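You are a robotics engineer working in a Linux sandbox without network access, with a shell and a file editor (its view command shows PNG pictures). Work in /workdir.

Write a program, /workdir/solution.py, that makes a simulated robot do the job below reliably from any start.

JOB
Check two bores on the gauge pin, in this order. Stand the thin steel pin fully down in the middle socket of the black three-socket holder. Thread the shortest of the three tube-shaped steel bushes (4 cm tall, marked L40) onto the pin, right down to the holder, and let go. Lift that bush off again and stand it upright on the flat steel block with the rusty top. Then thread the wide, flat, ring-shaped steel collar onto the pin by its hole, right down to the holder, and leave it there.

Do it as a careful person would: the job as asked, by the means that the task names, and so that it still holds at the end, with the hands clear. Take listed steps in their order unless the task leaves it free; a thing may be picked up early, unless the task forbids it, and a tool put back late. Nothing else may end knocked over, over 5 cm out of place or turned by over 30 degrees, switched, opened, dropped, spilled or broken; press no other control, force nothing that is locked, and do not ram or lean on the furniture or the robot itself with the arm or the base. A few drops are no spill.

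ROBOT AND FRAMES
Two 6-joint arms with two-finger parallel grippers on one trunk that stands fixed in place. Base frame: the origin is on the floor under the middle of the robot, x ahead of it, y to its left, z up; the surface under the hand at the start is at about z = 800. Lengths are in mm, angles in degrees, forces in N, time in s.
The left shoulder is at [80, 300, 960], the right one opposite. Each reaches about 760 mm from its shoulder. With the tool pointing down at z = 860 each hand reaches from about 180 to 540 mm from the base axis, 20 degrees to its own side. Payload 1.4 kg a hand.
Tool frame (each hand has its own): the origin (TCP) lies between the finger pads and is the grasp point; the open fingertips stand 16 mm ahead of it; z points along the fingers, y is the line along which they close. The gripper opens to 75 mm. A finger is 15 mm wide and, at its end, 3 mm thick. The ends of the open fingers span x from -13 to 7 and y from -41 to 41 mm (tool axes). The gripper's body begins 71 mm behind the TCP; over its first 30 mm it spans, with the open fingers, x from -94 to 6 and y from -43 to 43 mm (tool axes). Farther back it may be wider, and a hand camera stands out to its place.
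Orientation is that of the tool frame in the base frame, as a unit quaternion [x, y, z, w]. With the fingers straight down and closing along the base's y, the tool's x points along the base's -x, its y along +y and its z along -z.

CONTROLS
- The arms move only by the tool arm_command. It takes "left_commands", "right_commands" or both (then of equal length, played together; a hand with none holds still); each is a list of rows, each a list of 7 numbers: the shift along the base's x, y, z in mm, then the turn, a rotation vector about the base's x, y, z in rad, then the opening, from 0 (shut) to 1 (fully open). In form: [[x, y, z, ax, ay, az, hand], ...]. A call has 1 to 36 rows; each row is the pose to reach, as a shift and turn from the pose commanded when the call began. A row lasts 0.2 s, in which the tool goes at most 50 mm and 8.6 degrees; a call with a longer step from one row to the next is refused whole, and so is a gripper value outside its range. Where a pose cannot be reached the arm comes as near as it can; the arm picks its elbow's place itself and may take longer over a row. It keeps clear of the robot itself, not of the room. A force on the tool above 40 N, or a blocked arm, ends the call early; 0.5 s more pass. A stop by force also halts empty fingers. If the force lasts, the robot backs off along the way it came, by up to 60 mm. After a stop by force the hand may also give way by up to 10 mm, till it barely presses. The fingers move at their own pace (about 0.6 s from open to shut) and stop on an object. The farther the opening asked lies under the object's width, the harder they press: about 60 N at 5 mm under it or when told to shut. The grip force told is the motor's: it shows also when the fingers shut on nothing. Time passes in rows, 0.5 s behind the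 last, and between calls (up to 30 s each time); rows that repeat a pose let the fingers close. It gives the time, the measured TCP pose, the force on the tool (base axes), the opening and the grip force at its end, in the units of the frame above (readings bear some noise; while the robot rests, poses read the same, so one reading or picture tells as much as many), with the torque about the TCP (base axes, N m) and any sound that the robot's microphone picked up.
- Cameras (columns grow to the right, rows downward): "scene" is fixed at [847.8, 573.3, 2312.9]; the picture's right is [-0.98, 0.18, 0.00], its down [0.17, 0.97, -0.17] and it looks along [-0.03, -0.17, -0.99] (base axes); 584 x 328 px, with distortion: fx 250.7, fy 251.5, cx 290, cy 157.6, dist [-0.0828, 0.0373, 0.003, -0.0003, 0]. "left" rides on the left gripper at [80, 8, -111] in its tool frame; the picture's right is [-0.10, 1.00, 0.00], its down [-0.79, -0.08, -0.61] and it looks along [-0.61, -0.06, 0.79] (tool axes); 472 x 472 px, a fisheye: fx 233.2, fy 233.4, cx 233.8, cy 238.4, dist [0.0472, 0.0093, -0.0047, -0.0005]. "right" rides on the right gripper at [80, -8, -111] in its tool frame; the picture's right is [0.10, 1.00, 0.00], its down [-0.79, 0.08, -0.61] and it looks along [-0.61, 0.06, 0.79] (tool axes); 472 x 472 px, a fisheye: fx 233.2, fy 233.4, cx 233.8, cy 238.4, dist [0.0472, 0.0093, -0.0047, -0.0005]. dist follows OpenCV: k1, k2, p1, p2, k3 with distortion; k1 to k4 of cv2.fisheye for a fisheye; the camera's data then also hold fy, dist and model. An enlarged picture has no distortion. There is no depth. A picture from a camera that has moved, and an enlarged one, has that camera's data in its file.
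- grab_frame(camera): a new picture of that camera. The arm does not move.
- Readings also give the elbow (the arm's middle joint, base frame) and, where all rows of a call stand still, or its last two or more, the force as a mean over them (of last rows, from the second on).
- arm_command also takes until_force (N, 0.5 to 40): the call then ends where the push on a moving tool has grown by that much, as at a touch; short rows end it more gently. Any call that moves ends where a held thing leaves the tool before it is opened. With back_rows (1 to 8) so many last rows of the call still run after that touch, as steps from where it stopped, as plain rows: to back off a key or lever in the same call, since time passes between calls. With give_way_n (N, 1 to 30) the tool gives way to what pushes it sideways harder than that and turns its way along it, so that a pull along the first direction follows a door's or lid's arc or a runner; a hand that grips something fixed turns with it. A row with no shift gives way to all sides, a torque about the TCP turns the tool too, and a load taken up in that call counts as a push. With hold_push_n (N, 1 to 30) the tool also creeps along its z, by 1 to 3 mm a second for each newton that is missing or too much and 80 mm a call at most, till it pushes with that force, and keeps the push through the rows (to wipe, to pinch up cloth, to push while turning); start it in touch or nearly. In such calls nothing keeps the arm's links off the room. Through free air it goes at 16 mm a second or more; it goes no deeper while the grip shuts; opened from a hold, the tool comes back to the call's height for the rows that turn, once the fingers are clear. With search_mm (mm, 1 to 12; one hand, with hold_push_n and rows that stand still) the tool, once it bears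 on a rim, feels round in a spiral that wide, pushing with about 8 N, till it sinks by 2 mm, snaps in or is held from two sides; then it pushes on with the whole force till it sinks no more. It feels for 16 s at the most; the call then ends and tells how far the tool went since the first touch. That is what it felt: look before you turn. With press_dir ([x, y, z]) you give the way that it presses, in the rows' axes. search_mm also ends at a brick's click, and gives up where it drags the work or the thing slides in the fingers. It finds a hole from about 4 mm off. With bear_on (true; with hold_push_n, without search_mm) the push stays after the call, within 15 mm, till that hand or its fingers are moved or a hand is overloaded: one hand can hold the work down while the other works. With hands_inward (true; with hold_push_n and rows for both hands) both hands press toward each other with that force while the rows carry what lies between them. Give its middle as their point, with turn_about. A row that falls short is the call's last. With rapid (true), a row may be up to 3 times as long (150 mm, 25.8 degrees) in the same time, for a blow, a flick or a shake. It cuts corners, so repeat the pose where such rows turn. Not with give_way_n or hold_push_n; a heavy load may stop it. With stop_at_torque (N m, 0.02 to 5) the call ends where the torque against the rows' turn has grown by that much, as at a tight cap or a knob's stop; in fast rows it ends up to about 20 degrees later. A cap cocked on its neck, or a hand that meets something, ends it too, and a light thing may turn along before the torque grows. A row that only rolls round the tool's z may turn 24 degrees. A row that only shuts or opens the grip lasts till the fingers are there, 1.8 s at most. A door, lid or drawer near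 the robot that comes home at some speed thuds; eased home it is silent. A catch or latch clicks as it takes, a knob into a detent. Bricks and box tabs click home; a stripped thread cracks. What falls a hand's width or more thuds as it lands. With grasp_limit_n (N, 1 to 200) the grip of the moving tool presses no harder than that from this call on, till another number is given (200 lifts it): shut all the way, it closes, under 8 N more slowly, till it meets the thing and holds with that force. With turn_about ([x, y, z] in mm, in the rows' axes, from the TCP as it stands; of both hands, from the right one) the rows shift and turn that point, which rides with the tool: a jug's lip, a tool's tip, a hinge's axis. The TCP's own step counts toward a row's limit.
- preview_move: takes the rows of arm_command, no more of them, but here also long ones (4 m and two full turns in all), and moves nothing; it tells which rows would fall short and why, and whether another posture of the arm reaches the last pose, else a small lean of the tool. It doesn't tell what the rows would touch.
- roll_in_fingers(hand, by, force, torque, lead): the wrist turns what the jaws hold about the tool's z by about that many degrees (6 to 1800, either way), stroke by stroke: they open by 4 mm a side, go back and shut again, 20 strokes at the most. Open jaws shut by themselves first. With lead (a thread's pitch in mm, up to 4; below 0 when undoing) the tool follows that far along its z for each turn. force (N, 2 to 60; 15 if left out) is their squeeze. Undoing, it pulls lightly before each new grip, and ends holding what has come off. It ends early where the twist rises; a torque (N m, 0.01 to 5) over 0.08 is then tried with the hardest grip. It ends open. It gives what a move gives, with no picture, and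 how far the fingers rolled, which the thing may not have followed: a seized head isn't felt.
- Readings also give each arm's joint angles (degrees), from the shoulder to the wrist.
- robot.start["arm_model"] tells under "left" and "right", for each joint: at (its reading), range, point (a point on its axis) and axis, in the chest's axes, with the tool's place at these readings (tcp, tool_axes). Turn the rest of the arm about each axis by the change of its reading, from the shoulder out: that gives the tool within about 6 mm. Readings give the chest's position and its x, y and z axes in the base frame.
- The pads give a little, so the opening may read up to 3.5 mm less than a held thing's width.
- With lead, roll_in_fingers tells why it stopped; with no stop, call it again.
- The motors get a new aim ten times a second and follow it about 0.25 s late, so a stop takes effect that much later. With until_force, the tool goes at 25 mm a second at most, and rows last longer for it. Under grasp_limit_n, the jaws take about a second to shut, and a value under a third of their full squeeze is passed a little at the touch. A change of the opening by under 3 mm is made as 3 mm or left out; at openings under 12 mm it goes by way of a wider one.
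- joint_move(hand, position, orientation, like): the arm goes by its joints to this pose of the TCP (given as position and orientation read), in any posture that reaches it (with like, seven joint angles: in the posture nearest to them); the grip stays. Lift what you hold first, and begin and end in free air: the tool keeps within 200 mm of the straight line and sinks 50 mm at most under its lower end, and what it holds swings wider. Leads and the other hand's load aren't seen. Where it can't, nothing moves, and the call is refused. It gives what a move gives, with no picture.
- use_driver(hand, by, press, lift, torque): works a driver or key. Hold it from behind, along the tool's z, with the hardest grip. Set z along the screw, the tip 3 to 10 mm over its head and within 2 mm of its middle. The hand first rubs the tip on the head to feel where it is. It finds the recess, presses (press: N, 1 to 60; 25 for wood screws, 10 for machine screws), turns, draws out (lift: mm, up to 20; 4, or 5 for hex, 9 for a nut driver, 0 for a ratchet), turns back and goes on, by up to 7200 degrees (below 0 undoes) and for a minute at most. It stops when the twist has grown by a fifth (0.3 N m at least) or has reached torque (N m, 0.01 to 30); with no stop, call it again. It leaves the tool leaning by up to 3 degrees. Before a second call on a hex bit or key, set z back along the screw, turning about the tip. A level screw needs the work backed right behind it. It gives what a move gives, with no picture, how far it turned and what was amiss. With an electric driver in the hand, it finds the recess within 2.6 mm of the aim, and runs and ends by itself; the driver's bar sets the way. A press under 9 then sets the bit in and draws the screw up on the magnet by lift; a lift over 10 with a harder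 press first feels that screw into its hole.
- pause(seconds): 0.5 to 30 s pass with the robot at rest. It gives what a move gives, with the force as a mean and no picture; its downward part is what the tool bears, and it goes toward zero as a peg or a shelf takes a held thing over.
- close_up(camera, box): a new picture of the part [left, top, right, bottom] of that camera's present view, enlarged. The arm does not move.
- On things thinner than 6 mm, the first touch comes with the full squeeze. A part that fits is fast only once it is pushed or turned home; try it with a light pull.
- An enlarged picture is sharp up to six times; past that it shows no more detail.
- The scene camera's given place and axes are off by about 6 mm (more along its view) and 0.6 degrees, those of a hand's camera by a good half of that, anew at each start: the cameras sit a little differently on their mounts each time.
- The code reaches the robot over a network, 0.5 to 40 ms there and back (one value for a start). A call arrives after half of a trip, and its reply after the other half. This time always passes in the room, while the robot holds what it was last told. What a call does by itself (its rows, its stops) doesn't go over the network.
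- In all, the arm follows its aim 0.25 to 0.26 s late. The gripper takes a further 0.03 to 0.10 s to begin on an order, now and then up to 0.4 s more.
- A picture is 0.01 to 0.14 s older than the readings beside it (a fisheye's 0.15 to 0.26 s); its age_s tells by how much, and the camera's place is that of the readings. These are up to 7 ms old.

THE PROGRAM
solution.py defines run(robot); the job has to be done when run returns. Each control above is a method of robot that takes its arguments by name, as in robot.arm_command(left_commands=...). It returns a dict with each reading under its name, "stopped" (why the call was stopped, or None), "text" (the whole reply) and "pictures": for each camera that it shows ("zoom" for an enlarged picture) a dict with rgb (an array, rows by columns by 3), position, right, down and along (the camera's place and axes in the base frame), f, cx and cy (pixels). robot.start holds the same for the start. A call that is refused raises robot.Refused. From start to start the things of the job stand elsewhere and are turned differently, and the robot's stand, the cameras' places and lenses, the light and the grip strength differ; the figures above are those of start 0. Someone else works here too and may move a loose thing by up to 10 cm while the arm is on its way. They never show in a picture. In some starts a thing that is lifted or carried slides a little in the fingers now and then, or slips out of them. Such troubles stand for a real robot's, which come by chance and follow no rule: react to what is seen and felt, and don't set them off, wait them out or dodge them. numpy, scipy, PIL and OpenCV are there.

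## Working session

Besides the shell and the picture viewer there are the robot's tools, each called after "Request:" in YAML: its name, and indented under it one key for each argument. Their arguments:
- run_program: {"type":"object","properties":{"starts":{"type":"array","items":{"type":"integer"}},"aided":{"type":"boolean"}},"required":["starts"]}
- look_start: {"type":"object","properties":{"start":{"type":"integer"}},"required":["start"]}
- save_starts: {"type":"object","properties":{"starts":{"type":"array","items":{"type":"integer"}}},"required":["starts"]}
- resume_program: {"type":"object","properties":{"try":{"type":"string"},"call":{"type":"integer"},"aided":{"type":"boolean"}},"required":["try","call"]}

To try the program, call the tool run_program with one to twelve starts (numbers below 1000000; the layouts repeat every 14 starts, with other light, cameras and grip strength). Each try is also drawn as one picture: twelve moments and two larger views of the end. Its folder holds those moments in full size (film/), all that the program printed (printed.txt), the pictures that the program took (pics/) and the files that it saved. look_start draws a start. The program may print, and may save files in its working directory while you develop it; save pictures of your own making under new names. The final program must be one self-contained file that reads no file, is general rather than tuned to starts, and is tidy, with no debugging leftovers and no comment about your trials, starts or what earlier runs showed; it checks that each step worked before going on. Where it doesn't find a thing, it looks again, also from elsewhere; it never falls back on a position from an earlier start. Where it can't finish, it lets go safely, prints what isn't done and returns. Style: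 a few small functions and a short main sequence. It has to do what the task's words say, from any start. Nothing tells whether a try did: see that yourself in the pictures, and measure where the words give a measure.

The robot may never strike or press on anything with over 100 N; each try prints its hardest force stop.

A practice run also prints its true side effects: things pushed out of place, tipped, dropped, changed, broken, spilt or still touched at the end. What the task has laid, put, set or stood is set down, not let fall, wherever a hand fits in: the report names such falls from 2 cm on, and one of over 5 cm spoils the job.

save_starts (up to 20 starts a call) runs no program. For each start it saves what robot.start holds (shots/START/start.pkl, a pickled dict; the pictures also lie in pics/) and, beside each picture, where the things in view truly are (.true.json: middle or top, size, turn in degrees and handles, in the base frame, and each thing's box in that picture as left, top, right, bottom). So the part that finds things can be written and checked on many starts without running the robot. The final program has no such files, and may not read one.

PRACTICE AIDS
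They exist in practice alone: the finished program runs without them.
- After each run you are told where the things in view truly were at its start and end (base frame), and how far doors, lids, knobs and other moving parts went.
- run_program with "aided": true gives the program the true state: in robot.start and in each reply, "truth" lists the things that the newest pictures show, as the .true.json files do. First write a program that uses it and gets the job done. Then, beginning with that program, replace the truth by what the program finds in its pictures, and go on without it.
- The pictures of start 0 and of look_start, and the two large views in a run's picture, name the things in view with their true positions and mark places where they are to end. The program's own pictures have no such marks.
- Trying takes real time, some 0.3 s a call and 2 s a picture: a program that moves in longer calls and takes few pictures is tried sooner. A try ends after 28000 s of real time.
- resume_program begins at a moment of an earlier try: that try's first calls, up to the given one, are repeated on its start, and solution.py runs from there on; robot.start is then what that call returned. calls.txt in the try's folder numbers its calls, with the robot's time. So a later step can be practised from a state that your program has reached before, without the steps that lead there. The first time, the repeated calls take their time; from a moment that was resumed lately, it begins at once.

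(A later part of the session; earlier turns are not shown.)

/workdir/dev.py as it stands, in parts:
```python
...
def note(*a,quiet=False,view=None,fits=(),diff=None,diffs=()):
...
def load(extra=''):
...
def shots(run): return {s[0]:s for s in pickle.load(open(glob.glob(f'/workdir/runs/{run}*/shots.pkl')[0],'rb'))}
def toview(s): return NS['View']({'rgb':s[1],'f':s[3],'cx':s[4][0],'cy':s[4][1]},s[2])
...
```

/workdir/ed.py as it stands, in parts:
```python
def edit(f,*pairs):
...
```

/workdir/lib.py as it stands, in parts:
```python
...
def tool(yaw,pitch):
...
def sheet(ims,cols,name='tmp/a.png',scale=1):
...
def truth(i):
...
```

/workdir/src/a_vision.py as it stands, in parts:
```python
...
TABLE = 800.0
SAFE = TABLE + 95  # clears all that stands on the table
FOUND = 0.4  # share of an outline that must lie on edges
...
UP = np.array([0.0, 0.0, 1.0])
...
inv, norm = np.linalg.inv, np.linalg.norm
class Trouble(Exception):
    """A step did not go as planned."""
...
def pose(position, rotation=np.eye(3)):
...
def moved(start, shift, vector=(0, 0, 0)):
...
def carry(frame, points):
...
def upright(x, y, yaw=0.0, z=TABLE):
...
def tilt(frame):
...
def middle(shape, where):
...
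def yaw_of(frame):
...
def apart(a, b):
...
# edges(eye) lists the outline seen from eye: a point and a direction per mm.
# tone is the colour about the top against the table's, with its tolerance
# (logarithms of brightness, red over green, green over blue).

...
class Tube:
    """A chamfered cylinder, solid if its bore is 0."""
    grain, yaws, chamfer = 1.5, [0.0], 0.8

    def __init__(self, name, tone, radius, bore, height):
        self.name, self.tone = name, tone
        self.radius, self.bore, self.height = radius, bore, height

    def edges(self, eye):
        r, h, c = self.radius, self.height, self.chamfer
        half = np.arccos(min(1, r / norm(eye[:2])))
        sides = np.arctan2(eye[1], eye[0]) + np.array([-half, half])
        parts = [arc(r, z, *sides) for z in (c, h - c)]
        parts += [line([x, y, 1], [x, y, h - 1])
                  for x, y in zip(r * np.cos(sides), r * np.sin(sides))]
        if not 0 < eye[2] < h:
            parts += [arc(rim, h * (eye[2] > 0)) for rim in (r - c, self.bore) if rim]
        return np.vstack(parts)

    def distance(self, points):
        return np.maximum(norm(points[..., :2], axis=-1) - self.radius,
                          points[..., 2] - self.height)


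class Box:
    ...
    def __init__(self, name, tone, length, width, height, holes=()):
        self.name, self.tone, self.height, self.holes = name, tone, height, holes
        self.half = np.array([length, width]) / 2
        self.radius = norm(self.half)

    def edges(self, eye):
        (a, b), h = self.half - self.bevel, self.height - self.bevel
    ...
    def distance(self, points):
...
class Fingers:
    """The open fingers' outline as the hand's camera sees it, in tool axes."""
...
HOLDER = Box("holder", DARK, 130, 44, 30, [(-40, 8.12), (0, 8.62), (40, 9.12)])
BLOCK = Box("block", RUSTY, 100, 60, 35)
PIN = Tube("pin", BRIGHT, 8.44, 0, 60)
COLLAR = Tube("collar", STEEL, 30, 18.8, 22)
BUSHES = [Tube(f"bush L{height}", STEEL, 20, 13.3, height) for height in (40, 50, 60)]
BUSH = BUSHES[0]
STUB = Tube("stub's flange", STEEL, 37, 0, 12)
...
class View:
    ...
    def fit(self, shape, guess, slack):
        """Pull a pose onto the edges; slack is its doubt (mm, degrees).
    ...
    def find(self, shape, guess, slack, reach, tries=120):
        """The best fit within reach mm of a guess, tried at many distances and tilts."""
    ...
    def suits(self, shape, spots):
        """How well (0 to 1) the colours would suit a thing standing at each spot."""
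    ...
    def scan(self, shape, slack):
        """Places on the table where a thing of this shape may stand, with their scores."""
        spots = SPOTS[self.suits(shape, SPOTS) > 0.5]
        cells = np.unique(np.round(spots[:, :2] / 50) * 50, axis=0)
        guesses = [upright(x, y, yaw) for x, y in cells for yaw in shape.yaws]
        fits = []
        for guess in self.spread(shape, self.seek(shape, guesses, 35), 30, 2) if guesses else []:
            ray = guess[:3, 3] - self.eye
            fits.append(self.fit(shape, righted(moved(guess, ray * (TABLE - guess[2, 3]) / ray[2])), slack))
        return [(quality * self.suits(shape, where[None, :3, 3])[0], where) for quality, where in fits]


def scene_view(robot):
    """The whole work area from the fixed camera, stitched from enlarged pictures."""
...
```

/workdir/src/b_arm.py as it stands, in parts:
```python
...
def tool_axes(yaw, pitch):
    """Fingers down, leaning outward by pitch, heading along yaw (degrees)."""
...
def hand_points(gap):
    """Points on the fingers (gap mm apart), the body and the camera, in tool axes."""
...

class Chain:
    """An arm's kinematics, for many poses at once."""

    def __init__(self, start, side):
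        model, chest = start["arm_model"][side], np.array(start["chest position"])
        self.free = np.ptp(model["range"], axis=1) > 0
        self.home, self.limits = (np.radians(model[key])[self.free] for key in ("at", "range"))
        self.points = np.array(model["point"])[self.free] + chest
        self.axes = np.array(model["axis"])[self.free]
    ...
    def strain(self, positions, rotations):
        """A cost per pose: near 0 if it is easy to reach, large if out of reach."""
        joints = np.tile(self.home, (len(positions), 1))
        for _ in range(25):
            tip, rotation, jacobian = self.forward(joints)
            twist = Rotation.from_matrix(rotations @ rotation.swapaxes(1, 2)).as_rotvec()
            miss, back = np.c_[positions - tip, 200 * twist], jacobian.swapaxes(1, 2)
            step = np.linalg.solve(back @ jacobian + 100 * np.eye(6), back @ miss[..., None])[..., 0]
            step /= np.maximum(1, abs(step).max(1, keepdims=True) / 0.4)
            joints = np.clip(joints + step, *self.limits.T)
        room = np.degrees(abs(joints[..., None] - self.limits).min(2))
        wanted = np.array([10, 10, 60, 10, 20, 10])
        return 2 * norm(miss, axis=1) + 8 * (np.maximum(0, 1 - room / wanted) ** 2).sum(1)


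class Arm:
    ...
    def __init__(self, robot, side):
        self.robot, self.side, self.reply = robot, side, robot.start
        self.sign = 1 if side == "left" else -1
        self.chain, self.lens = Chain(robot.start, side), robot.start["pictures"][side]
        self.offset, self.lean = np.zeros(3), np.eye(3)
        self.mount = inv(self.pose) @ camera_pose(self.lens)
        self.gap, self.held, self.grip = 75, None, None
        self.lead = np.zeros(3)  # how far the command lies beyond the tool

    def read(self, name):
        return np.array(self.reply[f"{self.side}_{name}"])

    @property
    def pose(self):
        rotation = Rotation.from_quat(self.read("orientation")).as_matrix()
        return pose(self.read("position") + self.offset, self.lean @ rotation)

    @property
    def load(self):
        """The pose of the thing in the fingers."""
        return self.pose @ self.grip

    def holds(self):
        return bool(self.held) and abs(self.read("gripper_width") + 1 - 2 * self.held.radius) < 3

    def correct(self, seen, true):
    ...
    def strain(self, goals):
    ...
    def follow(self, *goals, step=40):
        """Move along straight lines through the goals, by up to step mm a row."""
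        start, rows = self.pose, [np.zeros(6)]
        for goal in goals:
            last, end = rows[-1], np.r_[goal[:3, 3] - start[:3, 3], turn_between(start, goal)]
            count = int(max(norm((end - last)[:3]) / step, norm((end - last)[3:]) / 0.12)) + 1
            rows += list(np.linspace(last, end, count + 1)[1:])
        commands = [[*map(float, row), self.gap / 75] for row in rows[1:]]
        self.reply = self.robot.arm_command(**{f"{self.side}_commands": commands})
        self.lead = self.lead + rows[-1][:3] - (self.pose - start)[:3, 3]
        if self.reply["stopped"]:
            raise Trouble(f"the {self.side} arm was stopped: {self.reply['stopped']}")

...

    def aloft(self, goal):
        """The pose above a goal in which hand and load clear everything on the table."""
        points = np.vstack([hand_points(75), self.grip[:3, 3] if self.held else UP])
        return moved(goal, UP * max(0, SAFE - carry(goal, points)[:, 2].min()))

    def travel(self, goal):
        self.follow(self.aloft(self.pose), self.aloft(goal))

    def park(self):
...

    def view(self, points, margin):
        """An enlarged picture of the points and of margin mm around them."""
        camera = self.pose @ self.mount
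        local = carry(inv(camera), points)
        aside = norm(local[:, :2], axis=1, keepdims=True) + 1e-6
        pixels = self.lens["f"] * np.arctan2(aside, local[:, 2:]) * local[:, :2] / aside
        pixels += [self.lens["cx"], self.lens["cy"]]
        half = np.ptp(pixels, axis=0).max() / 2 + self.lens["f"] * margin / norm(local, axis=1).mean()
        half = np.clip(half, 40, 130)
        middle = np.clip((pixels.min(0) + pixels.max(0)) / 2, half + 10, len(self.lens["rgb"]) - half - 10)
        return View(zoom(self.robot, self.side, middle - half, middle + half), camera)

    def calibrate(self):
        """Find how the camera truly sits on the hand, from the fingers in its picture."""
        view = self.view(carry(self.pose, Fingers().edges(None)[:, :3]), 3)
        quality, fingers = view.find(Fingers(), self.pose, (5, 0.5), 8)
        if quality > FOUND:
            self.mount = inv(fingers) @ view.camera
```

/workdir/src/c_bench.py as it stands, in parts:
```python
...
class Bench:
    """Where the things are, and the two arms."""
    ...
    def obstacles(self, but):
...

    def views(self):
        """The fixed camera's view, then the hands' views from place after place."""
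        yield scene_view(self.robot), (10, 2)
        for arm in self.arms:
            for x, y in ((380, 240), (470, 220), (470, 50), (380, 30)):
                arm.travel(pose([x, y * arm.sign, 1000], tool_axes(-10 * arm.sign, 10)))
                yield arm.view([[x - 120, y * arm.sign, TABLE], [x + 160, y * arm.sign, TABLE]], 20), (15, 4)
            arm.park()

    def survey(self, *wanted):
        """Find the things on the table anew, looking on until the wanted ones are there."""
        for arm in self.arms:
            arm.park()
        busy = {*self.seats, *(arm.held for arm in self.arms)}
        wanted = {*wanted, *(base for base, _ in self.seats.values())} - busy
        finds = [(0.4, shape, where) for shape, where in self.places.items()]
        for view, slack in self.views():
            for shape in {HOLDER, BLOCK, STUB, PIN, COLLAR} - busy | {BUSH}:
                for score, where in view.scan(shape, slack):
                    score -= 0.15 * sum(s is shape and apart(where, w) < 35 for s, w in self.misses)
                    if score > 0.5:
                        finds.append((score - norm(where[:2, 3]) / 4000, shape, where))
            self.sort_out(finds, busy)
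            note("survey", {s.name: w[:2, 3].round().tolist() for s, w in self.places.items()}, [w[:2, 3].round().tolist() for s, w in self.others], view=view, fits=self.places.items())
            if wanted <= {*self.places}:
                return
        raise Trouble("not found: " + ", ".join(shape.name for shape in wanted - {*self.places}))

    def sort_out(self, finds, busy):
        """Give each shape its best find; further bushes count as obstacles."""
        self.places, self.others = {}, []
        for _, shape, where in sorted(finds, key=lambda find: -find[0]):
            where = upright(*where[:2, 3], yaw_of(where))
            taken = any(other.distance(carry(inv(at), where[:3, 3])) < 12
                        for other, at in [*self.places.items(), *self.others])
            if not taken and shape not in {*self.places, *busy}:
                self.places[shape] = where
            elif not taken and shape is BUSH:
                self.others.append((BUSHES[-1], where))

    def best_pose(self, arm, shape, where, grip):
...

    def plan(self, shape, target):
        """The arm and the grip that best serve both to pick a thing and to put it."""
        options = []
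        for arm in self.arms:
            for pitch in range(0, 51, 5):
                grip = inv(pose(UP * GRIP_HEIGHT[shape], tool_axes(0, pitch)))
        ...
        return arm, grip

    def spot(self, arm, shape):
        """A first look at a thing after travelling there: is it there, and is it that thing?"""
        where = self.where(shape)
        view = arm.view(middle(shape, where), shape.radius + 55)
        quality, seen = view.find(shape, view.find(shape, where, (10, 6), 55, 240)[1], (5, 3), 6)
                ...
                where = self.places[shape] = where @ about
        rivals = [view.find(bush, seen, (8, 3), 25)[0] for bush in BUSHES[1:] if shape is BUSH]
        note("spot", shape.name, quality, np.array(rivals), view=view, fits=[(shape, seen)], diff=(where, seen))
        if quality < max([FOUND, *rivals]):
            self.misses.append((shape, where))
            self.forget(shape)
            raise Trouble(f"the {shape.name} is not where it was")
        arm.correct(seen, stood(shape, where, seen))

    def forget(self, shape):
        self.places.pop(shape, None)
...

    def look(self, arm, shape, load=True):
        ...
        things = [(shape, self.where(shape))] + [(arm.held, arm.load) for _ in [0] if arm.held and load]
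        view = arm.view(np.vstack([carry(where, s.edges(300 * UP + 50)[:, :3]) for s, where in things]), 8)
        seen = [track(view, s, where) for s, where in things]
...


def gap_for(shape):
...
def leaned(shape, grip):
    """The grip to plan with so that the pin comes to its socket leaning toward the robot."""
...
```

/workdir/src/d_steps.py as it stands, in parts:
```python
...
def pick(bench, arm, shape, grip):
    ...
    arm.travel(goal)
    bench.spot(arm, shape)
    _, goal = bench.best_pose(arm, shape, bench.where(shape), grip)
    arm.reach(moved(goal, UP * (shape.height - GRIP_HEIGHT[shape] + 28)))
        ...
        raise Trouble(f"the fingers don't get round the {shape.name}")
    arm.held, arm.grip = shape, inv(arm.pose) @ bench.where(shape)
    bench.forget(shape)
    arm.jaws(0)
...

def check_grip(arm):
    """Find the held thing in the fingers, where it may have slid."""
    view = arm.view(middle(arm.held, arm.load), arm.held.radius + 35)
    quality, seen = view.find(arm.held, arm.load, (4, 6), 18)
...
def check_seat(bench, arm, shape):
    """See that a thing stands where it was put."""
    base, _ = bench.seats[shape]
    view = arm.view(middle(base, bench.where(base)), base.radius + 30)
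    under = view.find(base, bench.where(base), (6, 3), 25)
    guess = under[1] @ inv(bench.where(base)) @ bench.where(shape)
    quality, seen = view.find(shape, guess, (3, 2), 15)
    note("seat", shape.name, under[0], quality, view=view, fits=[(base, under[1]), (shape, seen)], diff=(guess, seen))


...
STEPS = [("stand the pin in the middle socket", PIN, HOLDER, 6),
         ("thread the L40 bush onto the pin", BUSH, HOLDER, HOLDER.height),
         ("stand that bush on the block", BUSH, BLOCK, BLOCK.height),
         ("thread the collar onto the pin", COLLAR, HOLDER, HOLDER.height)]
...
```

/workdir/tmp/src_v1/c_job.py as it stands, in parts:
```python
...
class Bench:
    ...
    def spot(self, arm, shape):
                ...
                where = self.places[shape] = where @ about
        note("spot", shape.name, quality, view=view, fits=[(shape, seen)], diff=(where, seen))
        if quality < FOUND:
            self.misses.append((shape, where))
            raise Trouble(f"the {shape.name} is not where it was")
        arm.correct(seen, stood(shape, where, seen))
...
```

View /workdir/tmp/a.png

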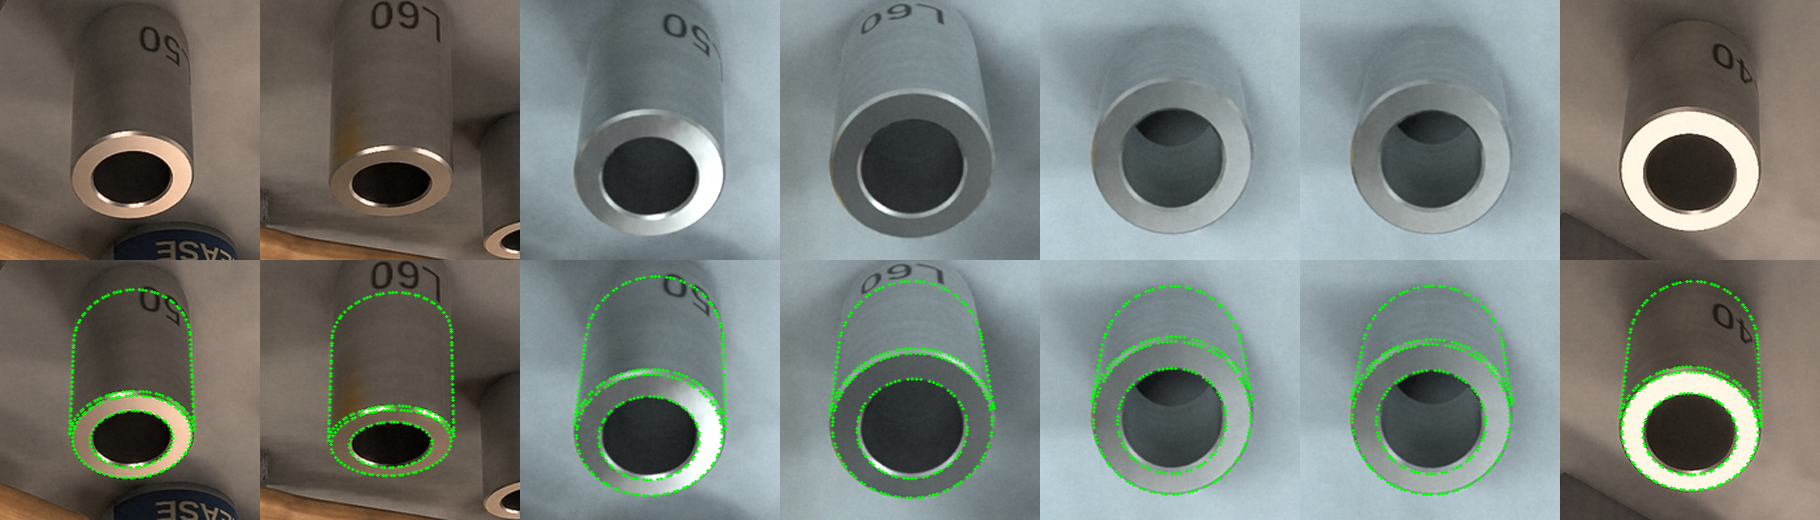

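```bash
cd /workdir; grep -A9 "spot bush L40 0.59" runs/017_start46/notes.txt | cut -c1-150; cat > tmp/t24.py <<'E'
import sys,re; sys.path.insert(0,'/workdir')
import dev,time
from lib import sheet
globals().update(dev.load())
ims=[];ims2=[]
for run in ('017_start46','017_start43','017_start45'):
  S=dev.shots(run); k=0
  for n,s in S.items():
    F=list(s[5])
    if len(F)!=1 or F[0][0]!='bush L40': continue
    v=dev.toview(s); w=F[0][1]
    if norm(v.eye-w[:3,3])>185 or k>2: continue
    k+=1
    out=[]
    for b in BUSHES:
        g=moved(w,w[:3,2]*(40-b.height))
        q,f=v.fit(b,g,(.5,.3)); out.append('%.2f'%q)
    print(run,n,'%.1f'%tilt(w),out)
    ims.append(v.rgb.astype(np.uint8))
sheet(ims,5,scale=.7)
E
python tmp/t24.py
```

```text
[101 146s] spot bush L40 0.59 [0.58 0.51] d[-15.5   2.2   0.2] r[ 0.8  0.9 -4.1]
[106 152s] look [0.82] d[ 0.9  0.3 -0.9] r[ 0.5 -0.2  2.9]
[111 156s] look [0.83] d[ 0.6 -1.7 -0.5] r[-0.1  0.1  2.6]
[111 156s] grasp error [-0.52  1.58  0.42]
[112 158s] width 39.2
[113 161s] TROUBLE the right arm was stopped: stopped in row 9 (right hand): the held thing left the tool; the commanded pose is now the measured one
[123 166s] survey {'collar': [374.0, -94.0], 'block': [553.0, 33.0], 'holder': [365.0, 30.0], 'bush L40': [555.0, -289.0], "stub's flange": [554.0, 19
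[123 166s] plan bush L40 right 1.90 pitch 10.00
[125 184s] spot bush L40 0.75 [0.78 0.79] d[-2.5  5.9 19.8] r[ 0.   0.1 -3.8]
[125 184s] TROUBLE the bush L40 is not where it was
017_start46 111 0.1 ['0.83', '0.78', '0.76']
017_start43 80 0.2 ['0.81', '0.78', '0.76']
017_start43 85 0.1 ['0.84', '0.78', '0.74']
017_start43 88 3.1 ['0.81', '0.67', '0.64']
017_start45 80 2.5 ['0.77', '0.65', '0.63']
017_start45 85 0.3 ['0.80', '0.73', '0.69']
017_start45 88 0.1 ['0.80', '0.57', '0.51']
```

View /workdir/tmp/a.png

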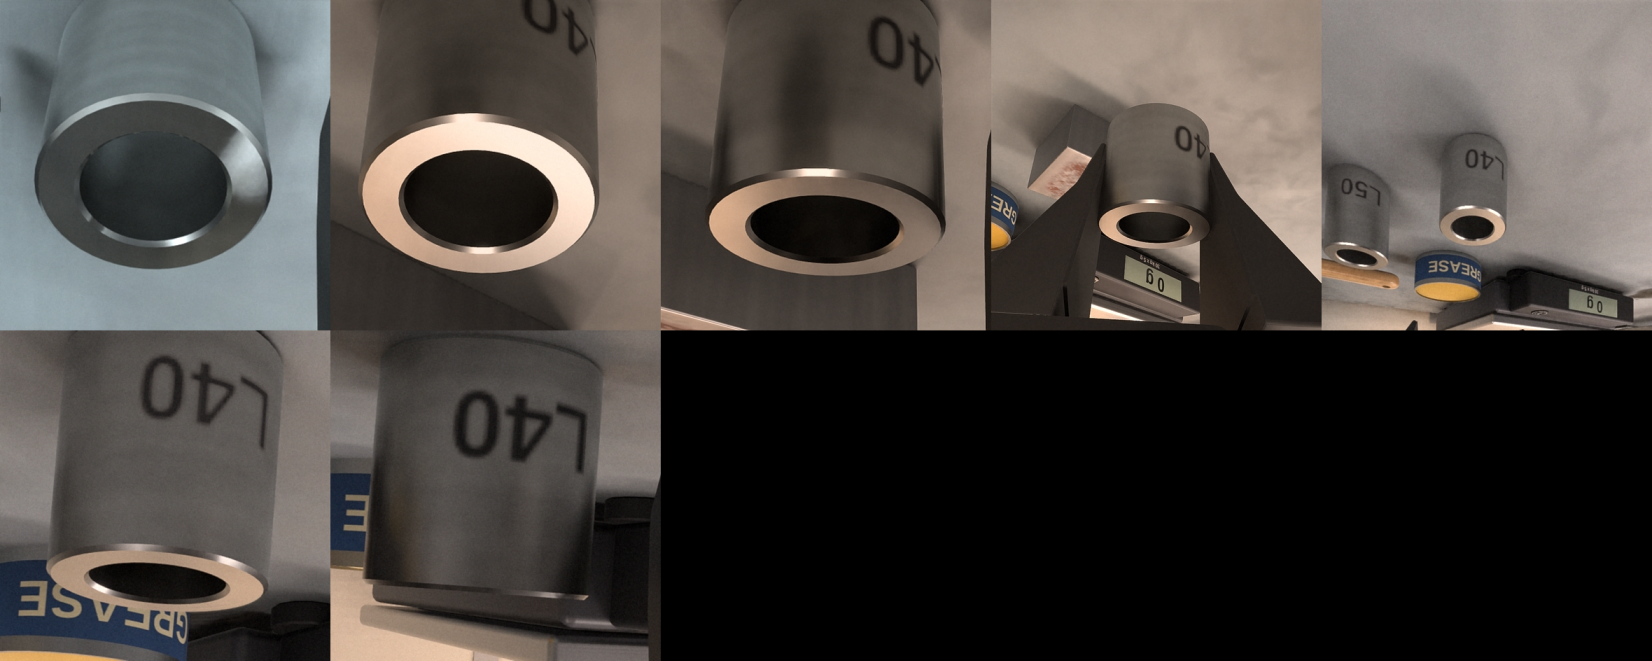

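```bash
cd /workdir; python - <<'E'
from ed import edit
edit('src/b_arm.py',
("""        self.lead = np.zeros(3)  # how far the command lies beyond the tool
""","""        self.aim = self.read("position")
"""),
("""    def holds(self):""","""    @property
    def lead(self):
        \"\"\"How far the command lies beyond the tool.\"\"\"
        return self.aim - self.read("position")

    def holds(self):"""),
("""        commands = [[*map(float, row), self.gap / 75] for row in rows[1:]]""",
"""        commands = [[*map(float, row), self.gap / 75] for row in rows[1:] + rows[-1:]]"""),
("""        self.lead = self.lead + rows[-1][:3] - (self.pose - start)[:3, 3]
""","""        self.aim = self.aim + rows[-1][:3]
"""),
("""        self.follow(self.aloft(self.pose), self.aloft(goal))
""","""        \"\"\"Go over the things to above a goal and wait till the arm is at rest.\"\"\"
        self.follow(self.aloft(self.pose), self.aloft(goal), step=30)
        for _ in range(5):
            before = self.read("position")
            self.reply = self.robot.pause(seconds=0.5)
            if norm(self.read("position") - before) < 1:
                break
"""),
("""    def view(self, points, margin):
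        \"\"\"An enlarged picture of the points and of margin mm around them.\"\"\"
        camera = self.pose @ self.mount
        local = carry(inv(camera), points)
""","""    def view(self, things, margin):
        \"\"\"An enlarged picture of the things and of margin mm around them.\"\"\"
        camera = self.pose @ self.mount
        local = np.vstack([carry(inv(camera) @ where, shape.edges((inv(where) @ camera)[:3, 3])[:, :3])
                           for shape, where in things])
"""),
("self.view(carry(self.pose, Fingers().edges(None)[:, :3]), 3)","self.view([(Fingers(), self.pose)], 3)"),
("""        wanted = np.array([10, 10, 60, 10, 20, 10])
        return 2 * norm(miss, axis=1) + 8 * (np.maximum(0, 1 - room / wanted) ** 2).sum(1)""",
"""        wanted = np.array([10, 10, 65, 20, 20, 15])
        return 2 * norm(miss, axis=1) + 15 * (np.maximum(0, 1 - room / wanted) ** 2).sum(1)"""),
("""    def aloft(self, goal):
        \"\"\"The pose above a goal in which hand and load clear everything on the table.\"\"\"
        points = np.vstack([hand_points(75), self.grip[:3, 3] if self.held else UP])
        return moved(goal, UP * max(0, SAFE - carry(goal, points)[:, 2].min()))
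""","""    def aloft(self, goal):
        return aloft(goal, self.grip if self.held else np.eye(4))
"""),
("""class Chain:""","""OPEN_HAND = hand_points(75)


def aloft(hand, grip):
    \"\"\"The pose above the hand's in which hand and load clear everything on the table.\"\"\"
    lowest = min(carry(hand, OPEN_HAND)[:, 2].min(), (hand @ grip)[2, 3])
    return moved(hand, UP * max(0, SAFE - lowest))


class Chain:"""))
edit('src/a_vision.py',
("""        return [(quality * self.suits(shape, where[None, :3, 3])[0], where) for quality, where in fits]""",
"""        return [(quality * self.suits(shape, carry(where, shape.patches)).mean(), where)
                for quality, where in fits]"""),
("""    grain, yaws, chamfer = 1.5, [0.0], 0.8""","""    grain, yaws, chamfer, patches = 1.5, [0.0], 0.8, [(0, 0, 0)]"""),
("""        self.radius = norm(self.half)
""","""        self.radius = norm(self.half)
        self.patches = [(length / 3, 0, 0), (-length / 3, 0, 0)]
"""),
("""# tone is the colour about the top against the table's, with its tolerance
""","""# tone is the colour of the top's patches against the table's, with its tolerance
"""))
s=open('src/c_bench.py').read()
a=s.index("    def views(self):"); b=s.index("    def plan(self")
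s=s[:a]+'''    def views(self):
        """The fixed camera's view, then the hands' views from place after place."""
        yield scene_view(self.robot), (10, 2)
        for arm in self.arms:
            for x, y in ((380, 240), (450, 220), (450, 50), (380, 30)):
                arm.travel(pose([x, y * arm.sign, 980], tool_axes(-10 * arm.sign, 20)))
                yield arm.view([(BLOCK, upright(x + 20, y * arm.sign))], 100), (15, 4)
            arm.park()

    def survey(self, *wanted):
        """Find the things on the table anew, looking on until the wanted ones are there."""
        for arm in self.arms:
            arm.park()
        busy = {*self.seats, *(arm.held for arm in self.arms)}
        wanted = {*wanted, *(base for base, _ in self.seats.values())} - busy
        finds = [(0.5, shape, where) for shape, where in self.places.items()]
        for view, slack in self.views():
            for shape in {HOLDER, BLOCK, STUB, PIN, COLLAR} - busy | {BUSH}:
                for score, where in view.scan(shape, slack):
                    score -= 0.15 * sum(s is shape and apart(where, w) < 35 for s, w in self.misses)
                    if score > 0.5:
                        finds.append((score - norm(where[:2, 3]) / 4000, shape, where))
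            self.sort_out(finds, busy)
            note("survey", {s.name: w[:2, 3].round().tolist() for s, w in self.places.items()}, [w[:2, 3].round().tolist() for s, w in self.others], view=view, fits=self.places.items())
            if wanted <= {*self.places}:
                return
        raise Trouble("not found: " + ", ".join(shape.name for shape in wanted - {*self.places}))

    def sort_out(self, finds, busy):
        """Give each shape its best find, the bases first; further bushes count as obstacles."""
        self.places, self.others = {}, []
        for _, shape, where in sorted(finds, key=lambda find: (isinstance(find[1], Tube), -find[0])):
            where = upright(*where[:2, 3], yaw_of(where))
            taken = any(other.distance(carry(inv(at), where[:3, 3])) < 8
                        for other, at in [*self.places.items(), *self.others])
            if not taken and shape not in {*self.places, *busy}:
                self.places[shape] = where
            elif not taken and shape is BUSH:
                self.others.append((BUSHES[-1], where))

    def best_pose(self, arm, shape, where, grip):
        """The cost and the hand's pose that best hold a thing at a place, turning it freely."""
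        heading = np.arctan2(*(where[:2, 3] - arm.chain.points[0, :2])[::-1])
        asides = np.radians(np.arange(-70, 71, 10))
        spins = heading + asides - yaw_of(inv(grip)) + np.pi
        goals = np.array([moved(pose(where[:3, 3]), 0, UP * spin) @ inv(grip) for spin in spins])
        cost = self.cost(arm, shape, goals, grip) + 2 * asides ** 2
        return cost.min(), goals[cost.argmin()]

    def cost(self, arm, shape, goals, grip):
        """How hard each pose of the hand is to reach, and how near it comes to other things."""
        above = np.array([aloft(goal, grip) for goal in goals])
        cost = arm.strain(np.vstack([goals, above])).reshape(2, -1).max(0)
        hand = hand_points(gap_for(shape))
        points = np.array([carry(goal, hand) for goal in goals])
        cost += 10 * np.exp((TABLE - points[:, hand[:, 2] < -20, 2].min(1)) / 8)
        for other, at in self.obstacles(shape):
            cost += 10 * np.exp(-other.distance(carry(inv(at), points)).min(1) / 5)
        return cost

'''+s[b:]
open('src/c_bench.py','w').write(s)
edit('src/c_bench.py',
("view = arm.view(middle(shape, where), shape.radius + 55)","view = arm.view([(shape, where)], 50)"),
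("""        rivals = [view.find(bush, seen, (8, 3), 25)[0] for bush in BUSHES[1:] if shape is BUSH]
        note("spot", shape.name, quality, np.array(rivals), view=view, fits=[(shape, seen)], diff=(where, seen))
        if quality < max([FOUND, *rivals]):
            self.misses.append((shape, where))
            self.forget(shape)
            raise Trouble(f"the {shape.name} is not where it was")
""","""        note("spot", shape.name, quality, view=view, fits=[(shape, seen)], diff=(where, seen))
        if quality < FOUND:
            self.reject(shape)
"""),
("""A first look at a thing after travelling there: is it there, and is it that thing?""","""A first, wide look at a thing after travelling there."""),
("""    def forget(self, shape):""","""    def reject(self, shape):
        self.misses.append((shape, self.where(shape)))
        self.forget(shape)
        raise Trouble(f"the {shape.name} is not where it seemed to be")

    def forget(self, shape):"""),
("arm.view(np.vstack([carry(where, s.edges(300 * UP + 50)[:, :3]) for s, where in things]), 8)","arm.view(things, 8)"),
("for pitch in range(0, 51, 5)","for pitch in range(0, 46, 5)"),
)
edit('src/d_steps.py',
("    bench.spot(arm, shape)\n","    bench.spot(arm, bench.seats[shape][0] if shape in bench.seats else shape)\n"),
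("""    arm.held, arm.grip = shape, inv(arm.pose) @ bench.where(shape)
""","""    if shape is BUSH and shape not in bench.seats and is_longer(arm, bench.where(shape)):
        bench.reject(shape)
    arm.held, arm.grip = shape, inv(arm.pose) @ bench.where(shape)
"""),
("""def check_grip(arm):""","""def is_longer(arm, where):
    \"\"\"Whether the bush between the open fingers looks more like one of the longer two.\"\"\"
    things = [(bush, moved(where, UP * (BUSH.height - bush.height))) for bush in BUSHES]
    view = arm.view(things, 5)
    qualities = [view.fit(bush, at, (1, 1))[0] for bush, at in things]
    note("lengths", np.array(qualities), view=view, fits=things[:1])
    return max(qualities) > qualities[0] + 0.01


def check_grip(arm):"""),
("arm.view(middle(arm.held, arm.load), arm.held.radius + 35)","arm.view([(arm.held, arm.load)], 20)"),
("""    base, _ = bench.seats[shape]
    view = arm.view(middle(base, bench.where(base)), base.radius + 30)
    under = view.find(base, bench.where(base), (6, 3), 25)
    guess = under[1] @ inv(bench.where(base)) @ bench.where(shape)
    quality, seen = view.find(shape, guess, (3, 2), 15)
    note("seat", shape.name, under[0], quality, view=view, fits=[(base, under[1]), (shape, seen)], diff=(guess, seen))
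""","""    base, height = bench.seats[shape]
    shown = Tube(shape.name, shape.tone, shape.radius, shape.bore, shape.height + height - base.height)
    view = arm.view([(base, bench.where(base)), (shape, bench.where(shape))], 20)
    _, under = view.find(base, bench.where(base), (6, 3), 20)
    guess = under @ pose(UP * base.height)
    quality, seen = view.find(shown, guess, (3, 0.5), 15)
    note("seat", shape.name, _, quality, view=view, fits=[(base, under), (shown, seen)], diff=(guess, seen))
"""))
E
cat > tmp/t25.py <<'E'
import sys,pickle; sys.path.insert(0,'/workdir')
import dev,lib,time
globals().update(dev.load())
class R: start=pickle.load(open('shots/0/start.pkl','rb'))
names={HOLDER:'pin holder',BLOCK:'flat steel block',PIN:'gauge pin',COLLAR:'steel collar',BUSH:'steel bush40',STUB:'flanged stub'}
def bench(i):
    T=lib.truth(i); b=Bench(R)
    b.places={s:upright(*T[n]['centre'][:2],np.radians(T[n]['yaw'])) for s,n in names.items() if n in T}
    b.others=[(BUSHES[-1],upright(*T[n]['centre'][:2])) for n in ('steel bush50','steel bush60')]
    return b
if __name__=='__main__':
  for i in range(14):
    b=bench(i); out=[]; t=time.time()
    for _,s,base,h in STEPS:
        tg=moved(b.where(base),UP*h); arm,grip=b.plan(s,tg)
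        c1,g1=b.best_pose(arm,s,b.where(s),grip); c2,g2=b.best_pose(arm,s,tg,leaned(s,grip))
        out.append('%s p%2.0f %4.1f %4.1f y%4.0f%4.0f'%(arm.side[0],np.degrees(np.arccos(-grip[2,2])),c1,c2,np.degrees(yaw_of(g1)+np.pi*2)%360-180,np.degrees(yaw_of(g2)+np.pi*2)%360-180))
        b.forget(s); b.seats[s]=(base,h)
    print('%2d'%i,' | '.join(out),round(time.time()-t))
E
python tmp/t25.py; rm -f notes.txt
```

```text
 0 l p15  0.4  1.3 y -11 -26 | l p30  0.1  1.2 y -35 -26 | l p30  1.2  1.2 y -26 -16 | l p30  0.1  2.6 y -58 -76 7
 1 l p20  0.2  2.3 y  -9 -28 | r p30  0.2  1.3 y  45  53 | r p45  0.9  0.8 y  53  35 | r p30  0.1  1.7 y  29  83 5
 2 l p15  0.2  1.3 y -25 -42 | r p35  0.5  1.1 y  26  44 | l p25  1.2  1.2 y -42 -33 | r p10  0.1  1.8 y   6  84 5
 3 l p30  0.0  1.3 y  -1 -22 | r p45  6.3  2.4 y  25  26 | l p30  1.3  1.1 y -12 -16 | l p35  0.2  4.3 y -37 -12 9
 4 l p 5  0.2  1.3 y -26 -43 | r p10  0.0  1.2 y  17  47 | l p35  1.4  1.1 y -43 -30 | l p20  1.1  1.6 y -63 -83 6
 5 l p10  0.0  1.3 y -10 -38 | r p20  0.3  1.2 y  25  47 | l p20  1.3  1.1 y -38 -28 | r p20  0.1  1.6 y  30  77 6
 6 l p25  0.4  1.5 y -11 -30 | r p40  1.6  1.0 y  26  46 | l p25  2.0  1.1 y  -0 -20 | r p35  0.1  1.8 y  27  76 7
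 7 l p30  0.1  1.3 y -18 -35 | r p40  1.6  1.0 y  49  43 | r p40  1.0  1.0 y  43  29 | r p25  0.8  2.0 y  18  83 6
 8 l p25  0.1  1.2 y  -0 -23 | l p40  0.5  1.0 y -10 -23 | l p40  1.0  1.3 y -23 -26 | l p30  0.1  2.9 y -43 -73 5
 9 l p15  1.3  1.3 y  10 -33 | r p30  0.0  1.2 y  25  46 | l p35  1.2  1.2 y -33 -24 | r p25  0.3  2.1 y  15  76 9
10 l p20  0.0  1.3 y -22 -41 | r p20  0.9  1.2 y   8  45 | r p30  1.2  1.1 y  45  25 | r p15  0.1  1.6 y  18  85 6
11 l p15  0.0  1.3 y -21 -42 | r p15  0.0  1.3 y  15  26 | r p35  1.2  1.1 y  26  28 | r p15  0.4  2.6 y  19  86 6
12 l p15  0.3  1.3 y -22 -32 | r p30  0.0  1.3 y  26  35 | l p25  1.2  1.2 y -32 -22 | r p25  0.4  2.9 y  23  75 5
13 l p20  0.1  1.3 y -22 -32 | r p30  0.2  1.2 y  36  45 | r p45  0.9  1.8 y  45  28 | r p30  0.1  1.9 y  18  75 6
```

Request:
run_program:
  starts: [42,43,47,48]

```text
start 42: the program ran to its end; ended at 317 s after 262 calls; force stops 0; side effects: none; picture: runs/020_start42/film.png
truly, at the start (base frame, mm): gauge pin middle [478.0, 142.0, 830.0], turned 94.0 degrees; middle pin socket top [430.0, 118.0, 806.0], turned -90.0 degrees; steel bush middle [485.0, 2.0, 820.0], turned -141.0 degrees; front middle pallet nest top [1473.0, 865.0, 820.0], turned -90.0 degrees; flat steel block middle [573.0, 157.0, 817.0], turned 96.0 degrees; steel collar middle [339.0, -143.0, 811.0], turned 75.0 degrees; pin holder middle [430.0, 118.0, 815.0], turned -90.0 degrees; flanged stub middle [615.0, 288.0, 822.0], turned -90.0 degrees; steel bush middle [615.0, -187.0, 830.0], turned -84.0 degrees; field meter middle [650.0, -317.0, 821.0], turned -90.0 degrees; steel bush middle [650.0, -107.0, 825.0], turned -92.0 degrees; wire brush middle [740.0, -202.0, 820.0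], turned -88.0 degrees; tare key middle [703.0, 106.0, 850.0], slid to -0.0 (shut 0.0, open 2.0); demagnetiser switch middle [789.0, -344.0, 836.0], turned to -22.0 degrees (shut -22.0, open 22.0); height gauge middle [590.0, -670.0, 1047.0], turned -90.0 degrees; gauge probe middle [565.0, -670.0, 1055.0], slid to 0.0 (shut 0.0, open 105.0)
truly, at the end (base frame, mm): gauge pin middle [415.0, 124.0, 836.0], turned 77.0 degrees; middle pin socket top [415.0, 124.0, 806.0], turned -90.0 degrees; steel bush middle [573.0, 156.0, 855.0], turned -121.0 degrees; front middle pallet nest top [1473.0, 865.0, 820.0], turned -90.0 degrees; flat steel block middle [573.0, 157.0, 817.0], turned 96.0 degrees; steel collar middle [416.0, 124.0, 841.0], turned 59.0 degrees; pin holder middle [415.0, 124.0, 815.0], turned -90.0 degrees; flanged stub middle [615.0, 288.0, 822.0], turned -90.0 degrees; gauge on button middle [531.0, -688.0, 1093.0], slid to -0.0 (shut 0.0, open 4.0); gauge probe middle [565.0, -670.0, 1055.0], slid to 0.0 (shut 0.0, open 105.0)
truly, parts that move: tare key slides from 0 (shut) to 2 (open) mm: -0 at the start, -0 to -0 on the way, -0 at the end; demagnetiser switch turns from -22 (shut) to 22 (open) degrees: -22 at the start, -22 to -22 on the way, -22 at the end; gauge probe slides from 0 (shut) to 105 (open) mm: 0 at the start, 0 to 0 on the way, 0 at the end; field meter on key slides from 0 (shut) to 2 (open) mm: -0 at the start, -0 to -0 on the way, -0 at the end; gauge on button slides from 0 (shut) to 4 (open) mm: -0 at the start, -0 to -0 on the way, -0 at the end
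lost sight of the collar
Done.
754 262

start 43: the program ran to its end; ended at 294 s after 239 calls; force stops 0; side effects: none; picture: runs/020_start43/film.png
truly, at the start (base frame, mm): gauge pin middle [526.0, 228.0, 830.0], turned 148.0 degrees; middle pin socket top [380.0, 128.0, 806.0], turned -90.0 degrees; steel bush middle [458.0, -21.0, 820.0], turned -90.0 degrees; front middle pallet nest top [1423.0, 865.0, 820.0], turned -90.0 degrees; flat steel block middle [545.0, 38.0, 817.0], turned 102.0 degrees; steel collar middle [430.0, -97.0, 811.0], turned -124.0 degrees; flanged stub middle [565.0, 298.0, 822.0], turned -90.0 degrees; pin holder middle [380.0, 128.0, 815.0], turned -90.0 degrees; field meter middle [600.0, -307.0, 821.0], turned -90.0 degrees; steel bush middle [565.0, -177.0, 830.0], turned -84.0 degrees; steel bush middle [600.0, -97.0, 825.0], turned -92.0 degrees; wire brush middle [690.0, -192.0, 820.0], turned -88.0 degrees; tare key middle [653.0, 116.0, 850.0], slid to -0.0 (shut 0.0, open 2.0); demagnetiser switch middle [739.0, -344.0, 836.0], turned to -22.0 degrees (shut -22.0, open 22.0); height gauge middle [540.0, -670.0, 1047.0], turned -90.0 degrees; parts scale middle [783.0, 188.0, 834.0], turned -90.0 degrees
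truly, at the end (base frame, mm): gauge pin middle [369.0, 117.0, 836.0], turned 148.0 degrees; middle pin socket top [369.0, 117.0, 806.0], turned -90.0 degrees; steel bush middle [545.0, 38.0, 855.0], turned -99.0 degrees; front middle pallet nest top [1423.0, 865.0, 820.0], turned -90.0 degrees; flat steel block middle [545.0, 38.0, 817.0], turned 102.0 degrees; steel collar middle [366.0, 116.0, 841.0], turned -70.0 degrees; pin holder middle [369.0, 117.0, 815.0], turned -90.0 degrees; gauge zero button middle [481.0, -652.0, 1093.0], slid to -0.0 (shut 0.0, open 4.0); flanged stub middle [565.0, 298.0, 822.0], turned -90.0 degrees; gauge on button middle [481.0, -688.0, 1093.0], slid to -0.0 (shut 0.0, open 4.0); height gauge middle [540.0, -670.0, 1047.0], turned -90.0 degrees; field meter middle [600.0, -307.0, 821.0], turned -90.0 degrees; gauge lever middle [460.0, -724.0, 1157.0], turned to 0.0 degrees (shut 0.0, open 70.0); steel bush middle [565.0, -177.0, 830.0], turned -84.0 degrees
truly, parts that move: tare key slides from 0 (shut) to 2 (open) mm: -0 at the start, -0 to -0 on the way, -0 at the end; demagnetiser switch turns from -22 (shut) to 22 (open) degrees: -22 at the start, -22 to -22 on the way, -22 at the end; field meter on key slides from 0 (shut) to 2 (open) mm: -0 at the start, -0 to -0 on the way, -0 at the end; gauge zero button slides from 0 (shut) to 4 (open) mm: -0 at the start, -0 to -0 on the way, -0 at the end; gauge on button slides from 0 (shut) to 4 (open) mm: -0 at the start, -0 to -0 on the way, -0 at the end; gauge lever turns from 0 (shut) to 70 (open) degrees: 0 at the start, 0 to 0 on the way, 0 at the end
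Done.
678 239

start 47: the program ran to its end; ended at 288 s after 240 calls; force stops 0; side effects: none; picture: runs/020_start47/film.png
truly, at the start (base frame, mm): gauge pin middle [471.0, 229.0, 830.0], turned 108.0 degrees; middle pin socket top [380.0, 46.0, 806.0], turned -90.0 degrees; steel bush middle [456.0, -27.0, 820.0], turned 50.0 degrees; front middle pallet nest top [1423.0, 815.0, 820.0], turned -90.0 degrees; flat steel block middle [483.0, 77.0, 817.0], turned -44.0 degrees; steel collar middle [404.0, -105.0, 811.0], turned 5.0 degrees; steel bush middle [565.0, -259.0, 830.0], turned -84.0 degrees; flanged stub middle [565.0, 216.0, 822.0], turned -90.0 degrees; field meter middle [600.0, -389.0, 821.0], turned -90.0 degrees; steel bush middle [600.0, -179.0, 825.0], turned -92.0 degrees; pin holder middle [380.0, 46.0, 815.0], turned -90.0 degrees; wire brush middle [690.0, -274.0, 820.0], turned -88.0 degrees; demagnetiser switch middle [739.0, -394.0, 836.0], turned to -22.0 degrees (shut -22.0, open 22.0); tare key middle [653.0, 34.0, 850.0], slid to -0.0 (shut 0.0, open 2.0); grease tin middle [690.0, -79.0, 817.0], turned -90.0 degrees; parts scale middle [783.0, 106.0, 834.0], turned -90.0 degrees
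truly, at the end (base frame, mm): gauge pin middle [370.0, 55.0, 836.0], turned 80.0 degrees; middle pin socket top [370.0, 55.0, 806.0], turned -90.0 degrees; steel bush middle [490.0, 78.0, 855.0], turned 75.0 degrees; front middle pallet nest top [1423.0, 815.0, 820.0], turned -90.0 degrees; flat steel block middle [483.0, 77.0, 817.0], turned -44.0 degrees; steel collar middle [367.0, 50.0, 841.0], turned 54.0 degrees; steel bush middle [565.0, -259.0, 830.0], turned -84.0 degrees; pin holder middle [370.0, 55.0, 815.0], turned -90.0 degrees; field meter middle [600.0, -389.0, 821.0], turned -90.0 degrees; flanged stub middle [565.0, 216.0, 822.0], turned -90.0 degrees; gauge zero button middle [481.0, -702.0, 1093.0], slid to -0.0 (shut 0.0, open 4.0); gauge probe middle [515.0, -720.0, 1055.0], slid to 0.0 (shut 0.0, open 105.0); gauge on button middle [481.0, -738.0, 1093.0], slid to -0.0 (shut 0.0, open 4.0); height gauge middle [540.0, -720.0, 1047.0], turned -90.0 degrees
truly, parts that move: demagnetiser switch turns from -22 (shut) to 22 (open) degrees: -22 at the start, -22 to -22 on the way, -22 at the end; tare key slides from 0 (shut) to 2 (open) mm: -0 at the start, -0 to -0 on the way, -0 at the end; gauge probe slides from 0 (shut) to 105 (open) mm: 0 at the start, 0 to 0 on the way, 0 at the end; field meter on key slides from 0 (shut) to 2 (open) mm: -0 at the start, -0 to -0 on the way, -0 at the end; gauge zero button slides from 0 (shut) to 4 (open) mm: -0 at the start, -0 to -0 on the way, -0 at the end; gauge on button slides from 0 (shut) to 4 (open) mm: -0 at the start, -0 to -0 on the way, -0 at the end
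Done.
691 240

start 48: the program ran to its end; ended at 363 s after 311 calls; force stops 0; side effects: none; picture: runs/020_start48/film.png
truly, at the start (base frame, mm): gauge pin middle [555.0, 208.0, 830.0], turned -8.0 degrees; middle pin socket top [430.0, 85.0, 806.0], turned -90.0 degrees; steel bush middle [597.0, -36.0, 820.0], turned 66.0 degrees; front middle pallet nest top [1473.0, 815.0, 820.0], turned -90.0 degrees; flat steel block middle [522.0, 128.0, 817.0], turned -23.0 degrees; steel collar middle [462.0, -99.0, 811.0], turned 79.0 degrees; field meter on key middle [599.0, -388.0, 841.0], slid to -0.0 (shut 0.0, open 2.0); pin holder middle [430.0, 85.0, 815.0], turned -90.0 degrees; flanged stub middle [615.0, 255.0, 822.0], turned -90.0 degrees; steel bush middle [615.0, -220.0, 830.0], turned -84.0 degrees; field meter middle [650.0, -350.0, 821.0], turned -90.0 degrees; steel bush middle [650.0, -140.0, 825.0], turned -92.0 degrees; wire brush middle [740.0, -235.0, 820.0], turned -88.0 degrees; tare key middle [703.0, 73.0, 850.0], slid to -0.0 (shut 0.0, open 2.0); demagnetiser switch middle [789.0, -394.0, 836.0], turned to -22.0 degrees (shut -22.0, open 22.0); grease tin middle [740.0, -40.0, 817.0], turned -90.0 degrees
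truly, at the end (base frame, mm): gauge pin middle [419.0, 92.0, 836.0], turned -26.0 degrees; middle pin socket top [419.0, 92.0, 806.0], turned -91.0 degrees; steel bush middle [524.0, 127.0, 855.0], turned 105.0 degrees; front middle pallet nest top [1473.0, 815.0, 820.0], turned -90.0 degrees; flat steel block middle [522.0, 128.0, 817.0], turned -23.0 degrees; steel collar middle [421.0, 90.0, 841.0], turned 129.0 degrees; pin holder middle [419.0, 92.0, 815.0], turned -91.0 degrees; field meter on key middle [599.0, -388.0, 841.0], slid to -0.0 (shut 0.0, open 2.0); flanged stub middle [615.0, 255.0, 822.0], turned -90.0 degrees; gauge zero button middle [531.0, -702.0, 1093.0], slid to -0.0 (shut 0.0, open 4.0)
truly, parts that move: field meter on key slides from 0 (shut) to 2 (open) mm: -0 at the start, -0 to -0 on the way, -0 at the end; tare key slides from 0 (shut) to 2 (open) mm: -0 at the start, -0 to -0 on the way, -0 at the end; demagnetiser switch turns from -22 (shut) to 22 (open) degrees: -22 at the start, -22 to -22 on the way, -22 at the end; gauge zero button slides from 0 (shut) to 4 (open) mm: -0 at the start, -0 to -0 on the way, -0 at the end
the right arm was stopped: stopped in row 4 (right hand): the held thing left the tool; the commanded pose is now the measured one
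the collar doesn't go down on the holder
Done.
874 311
```

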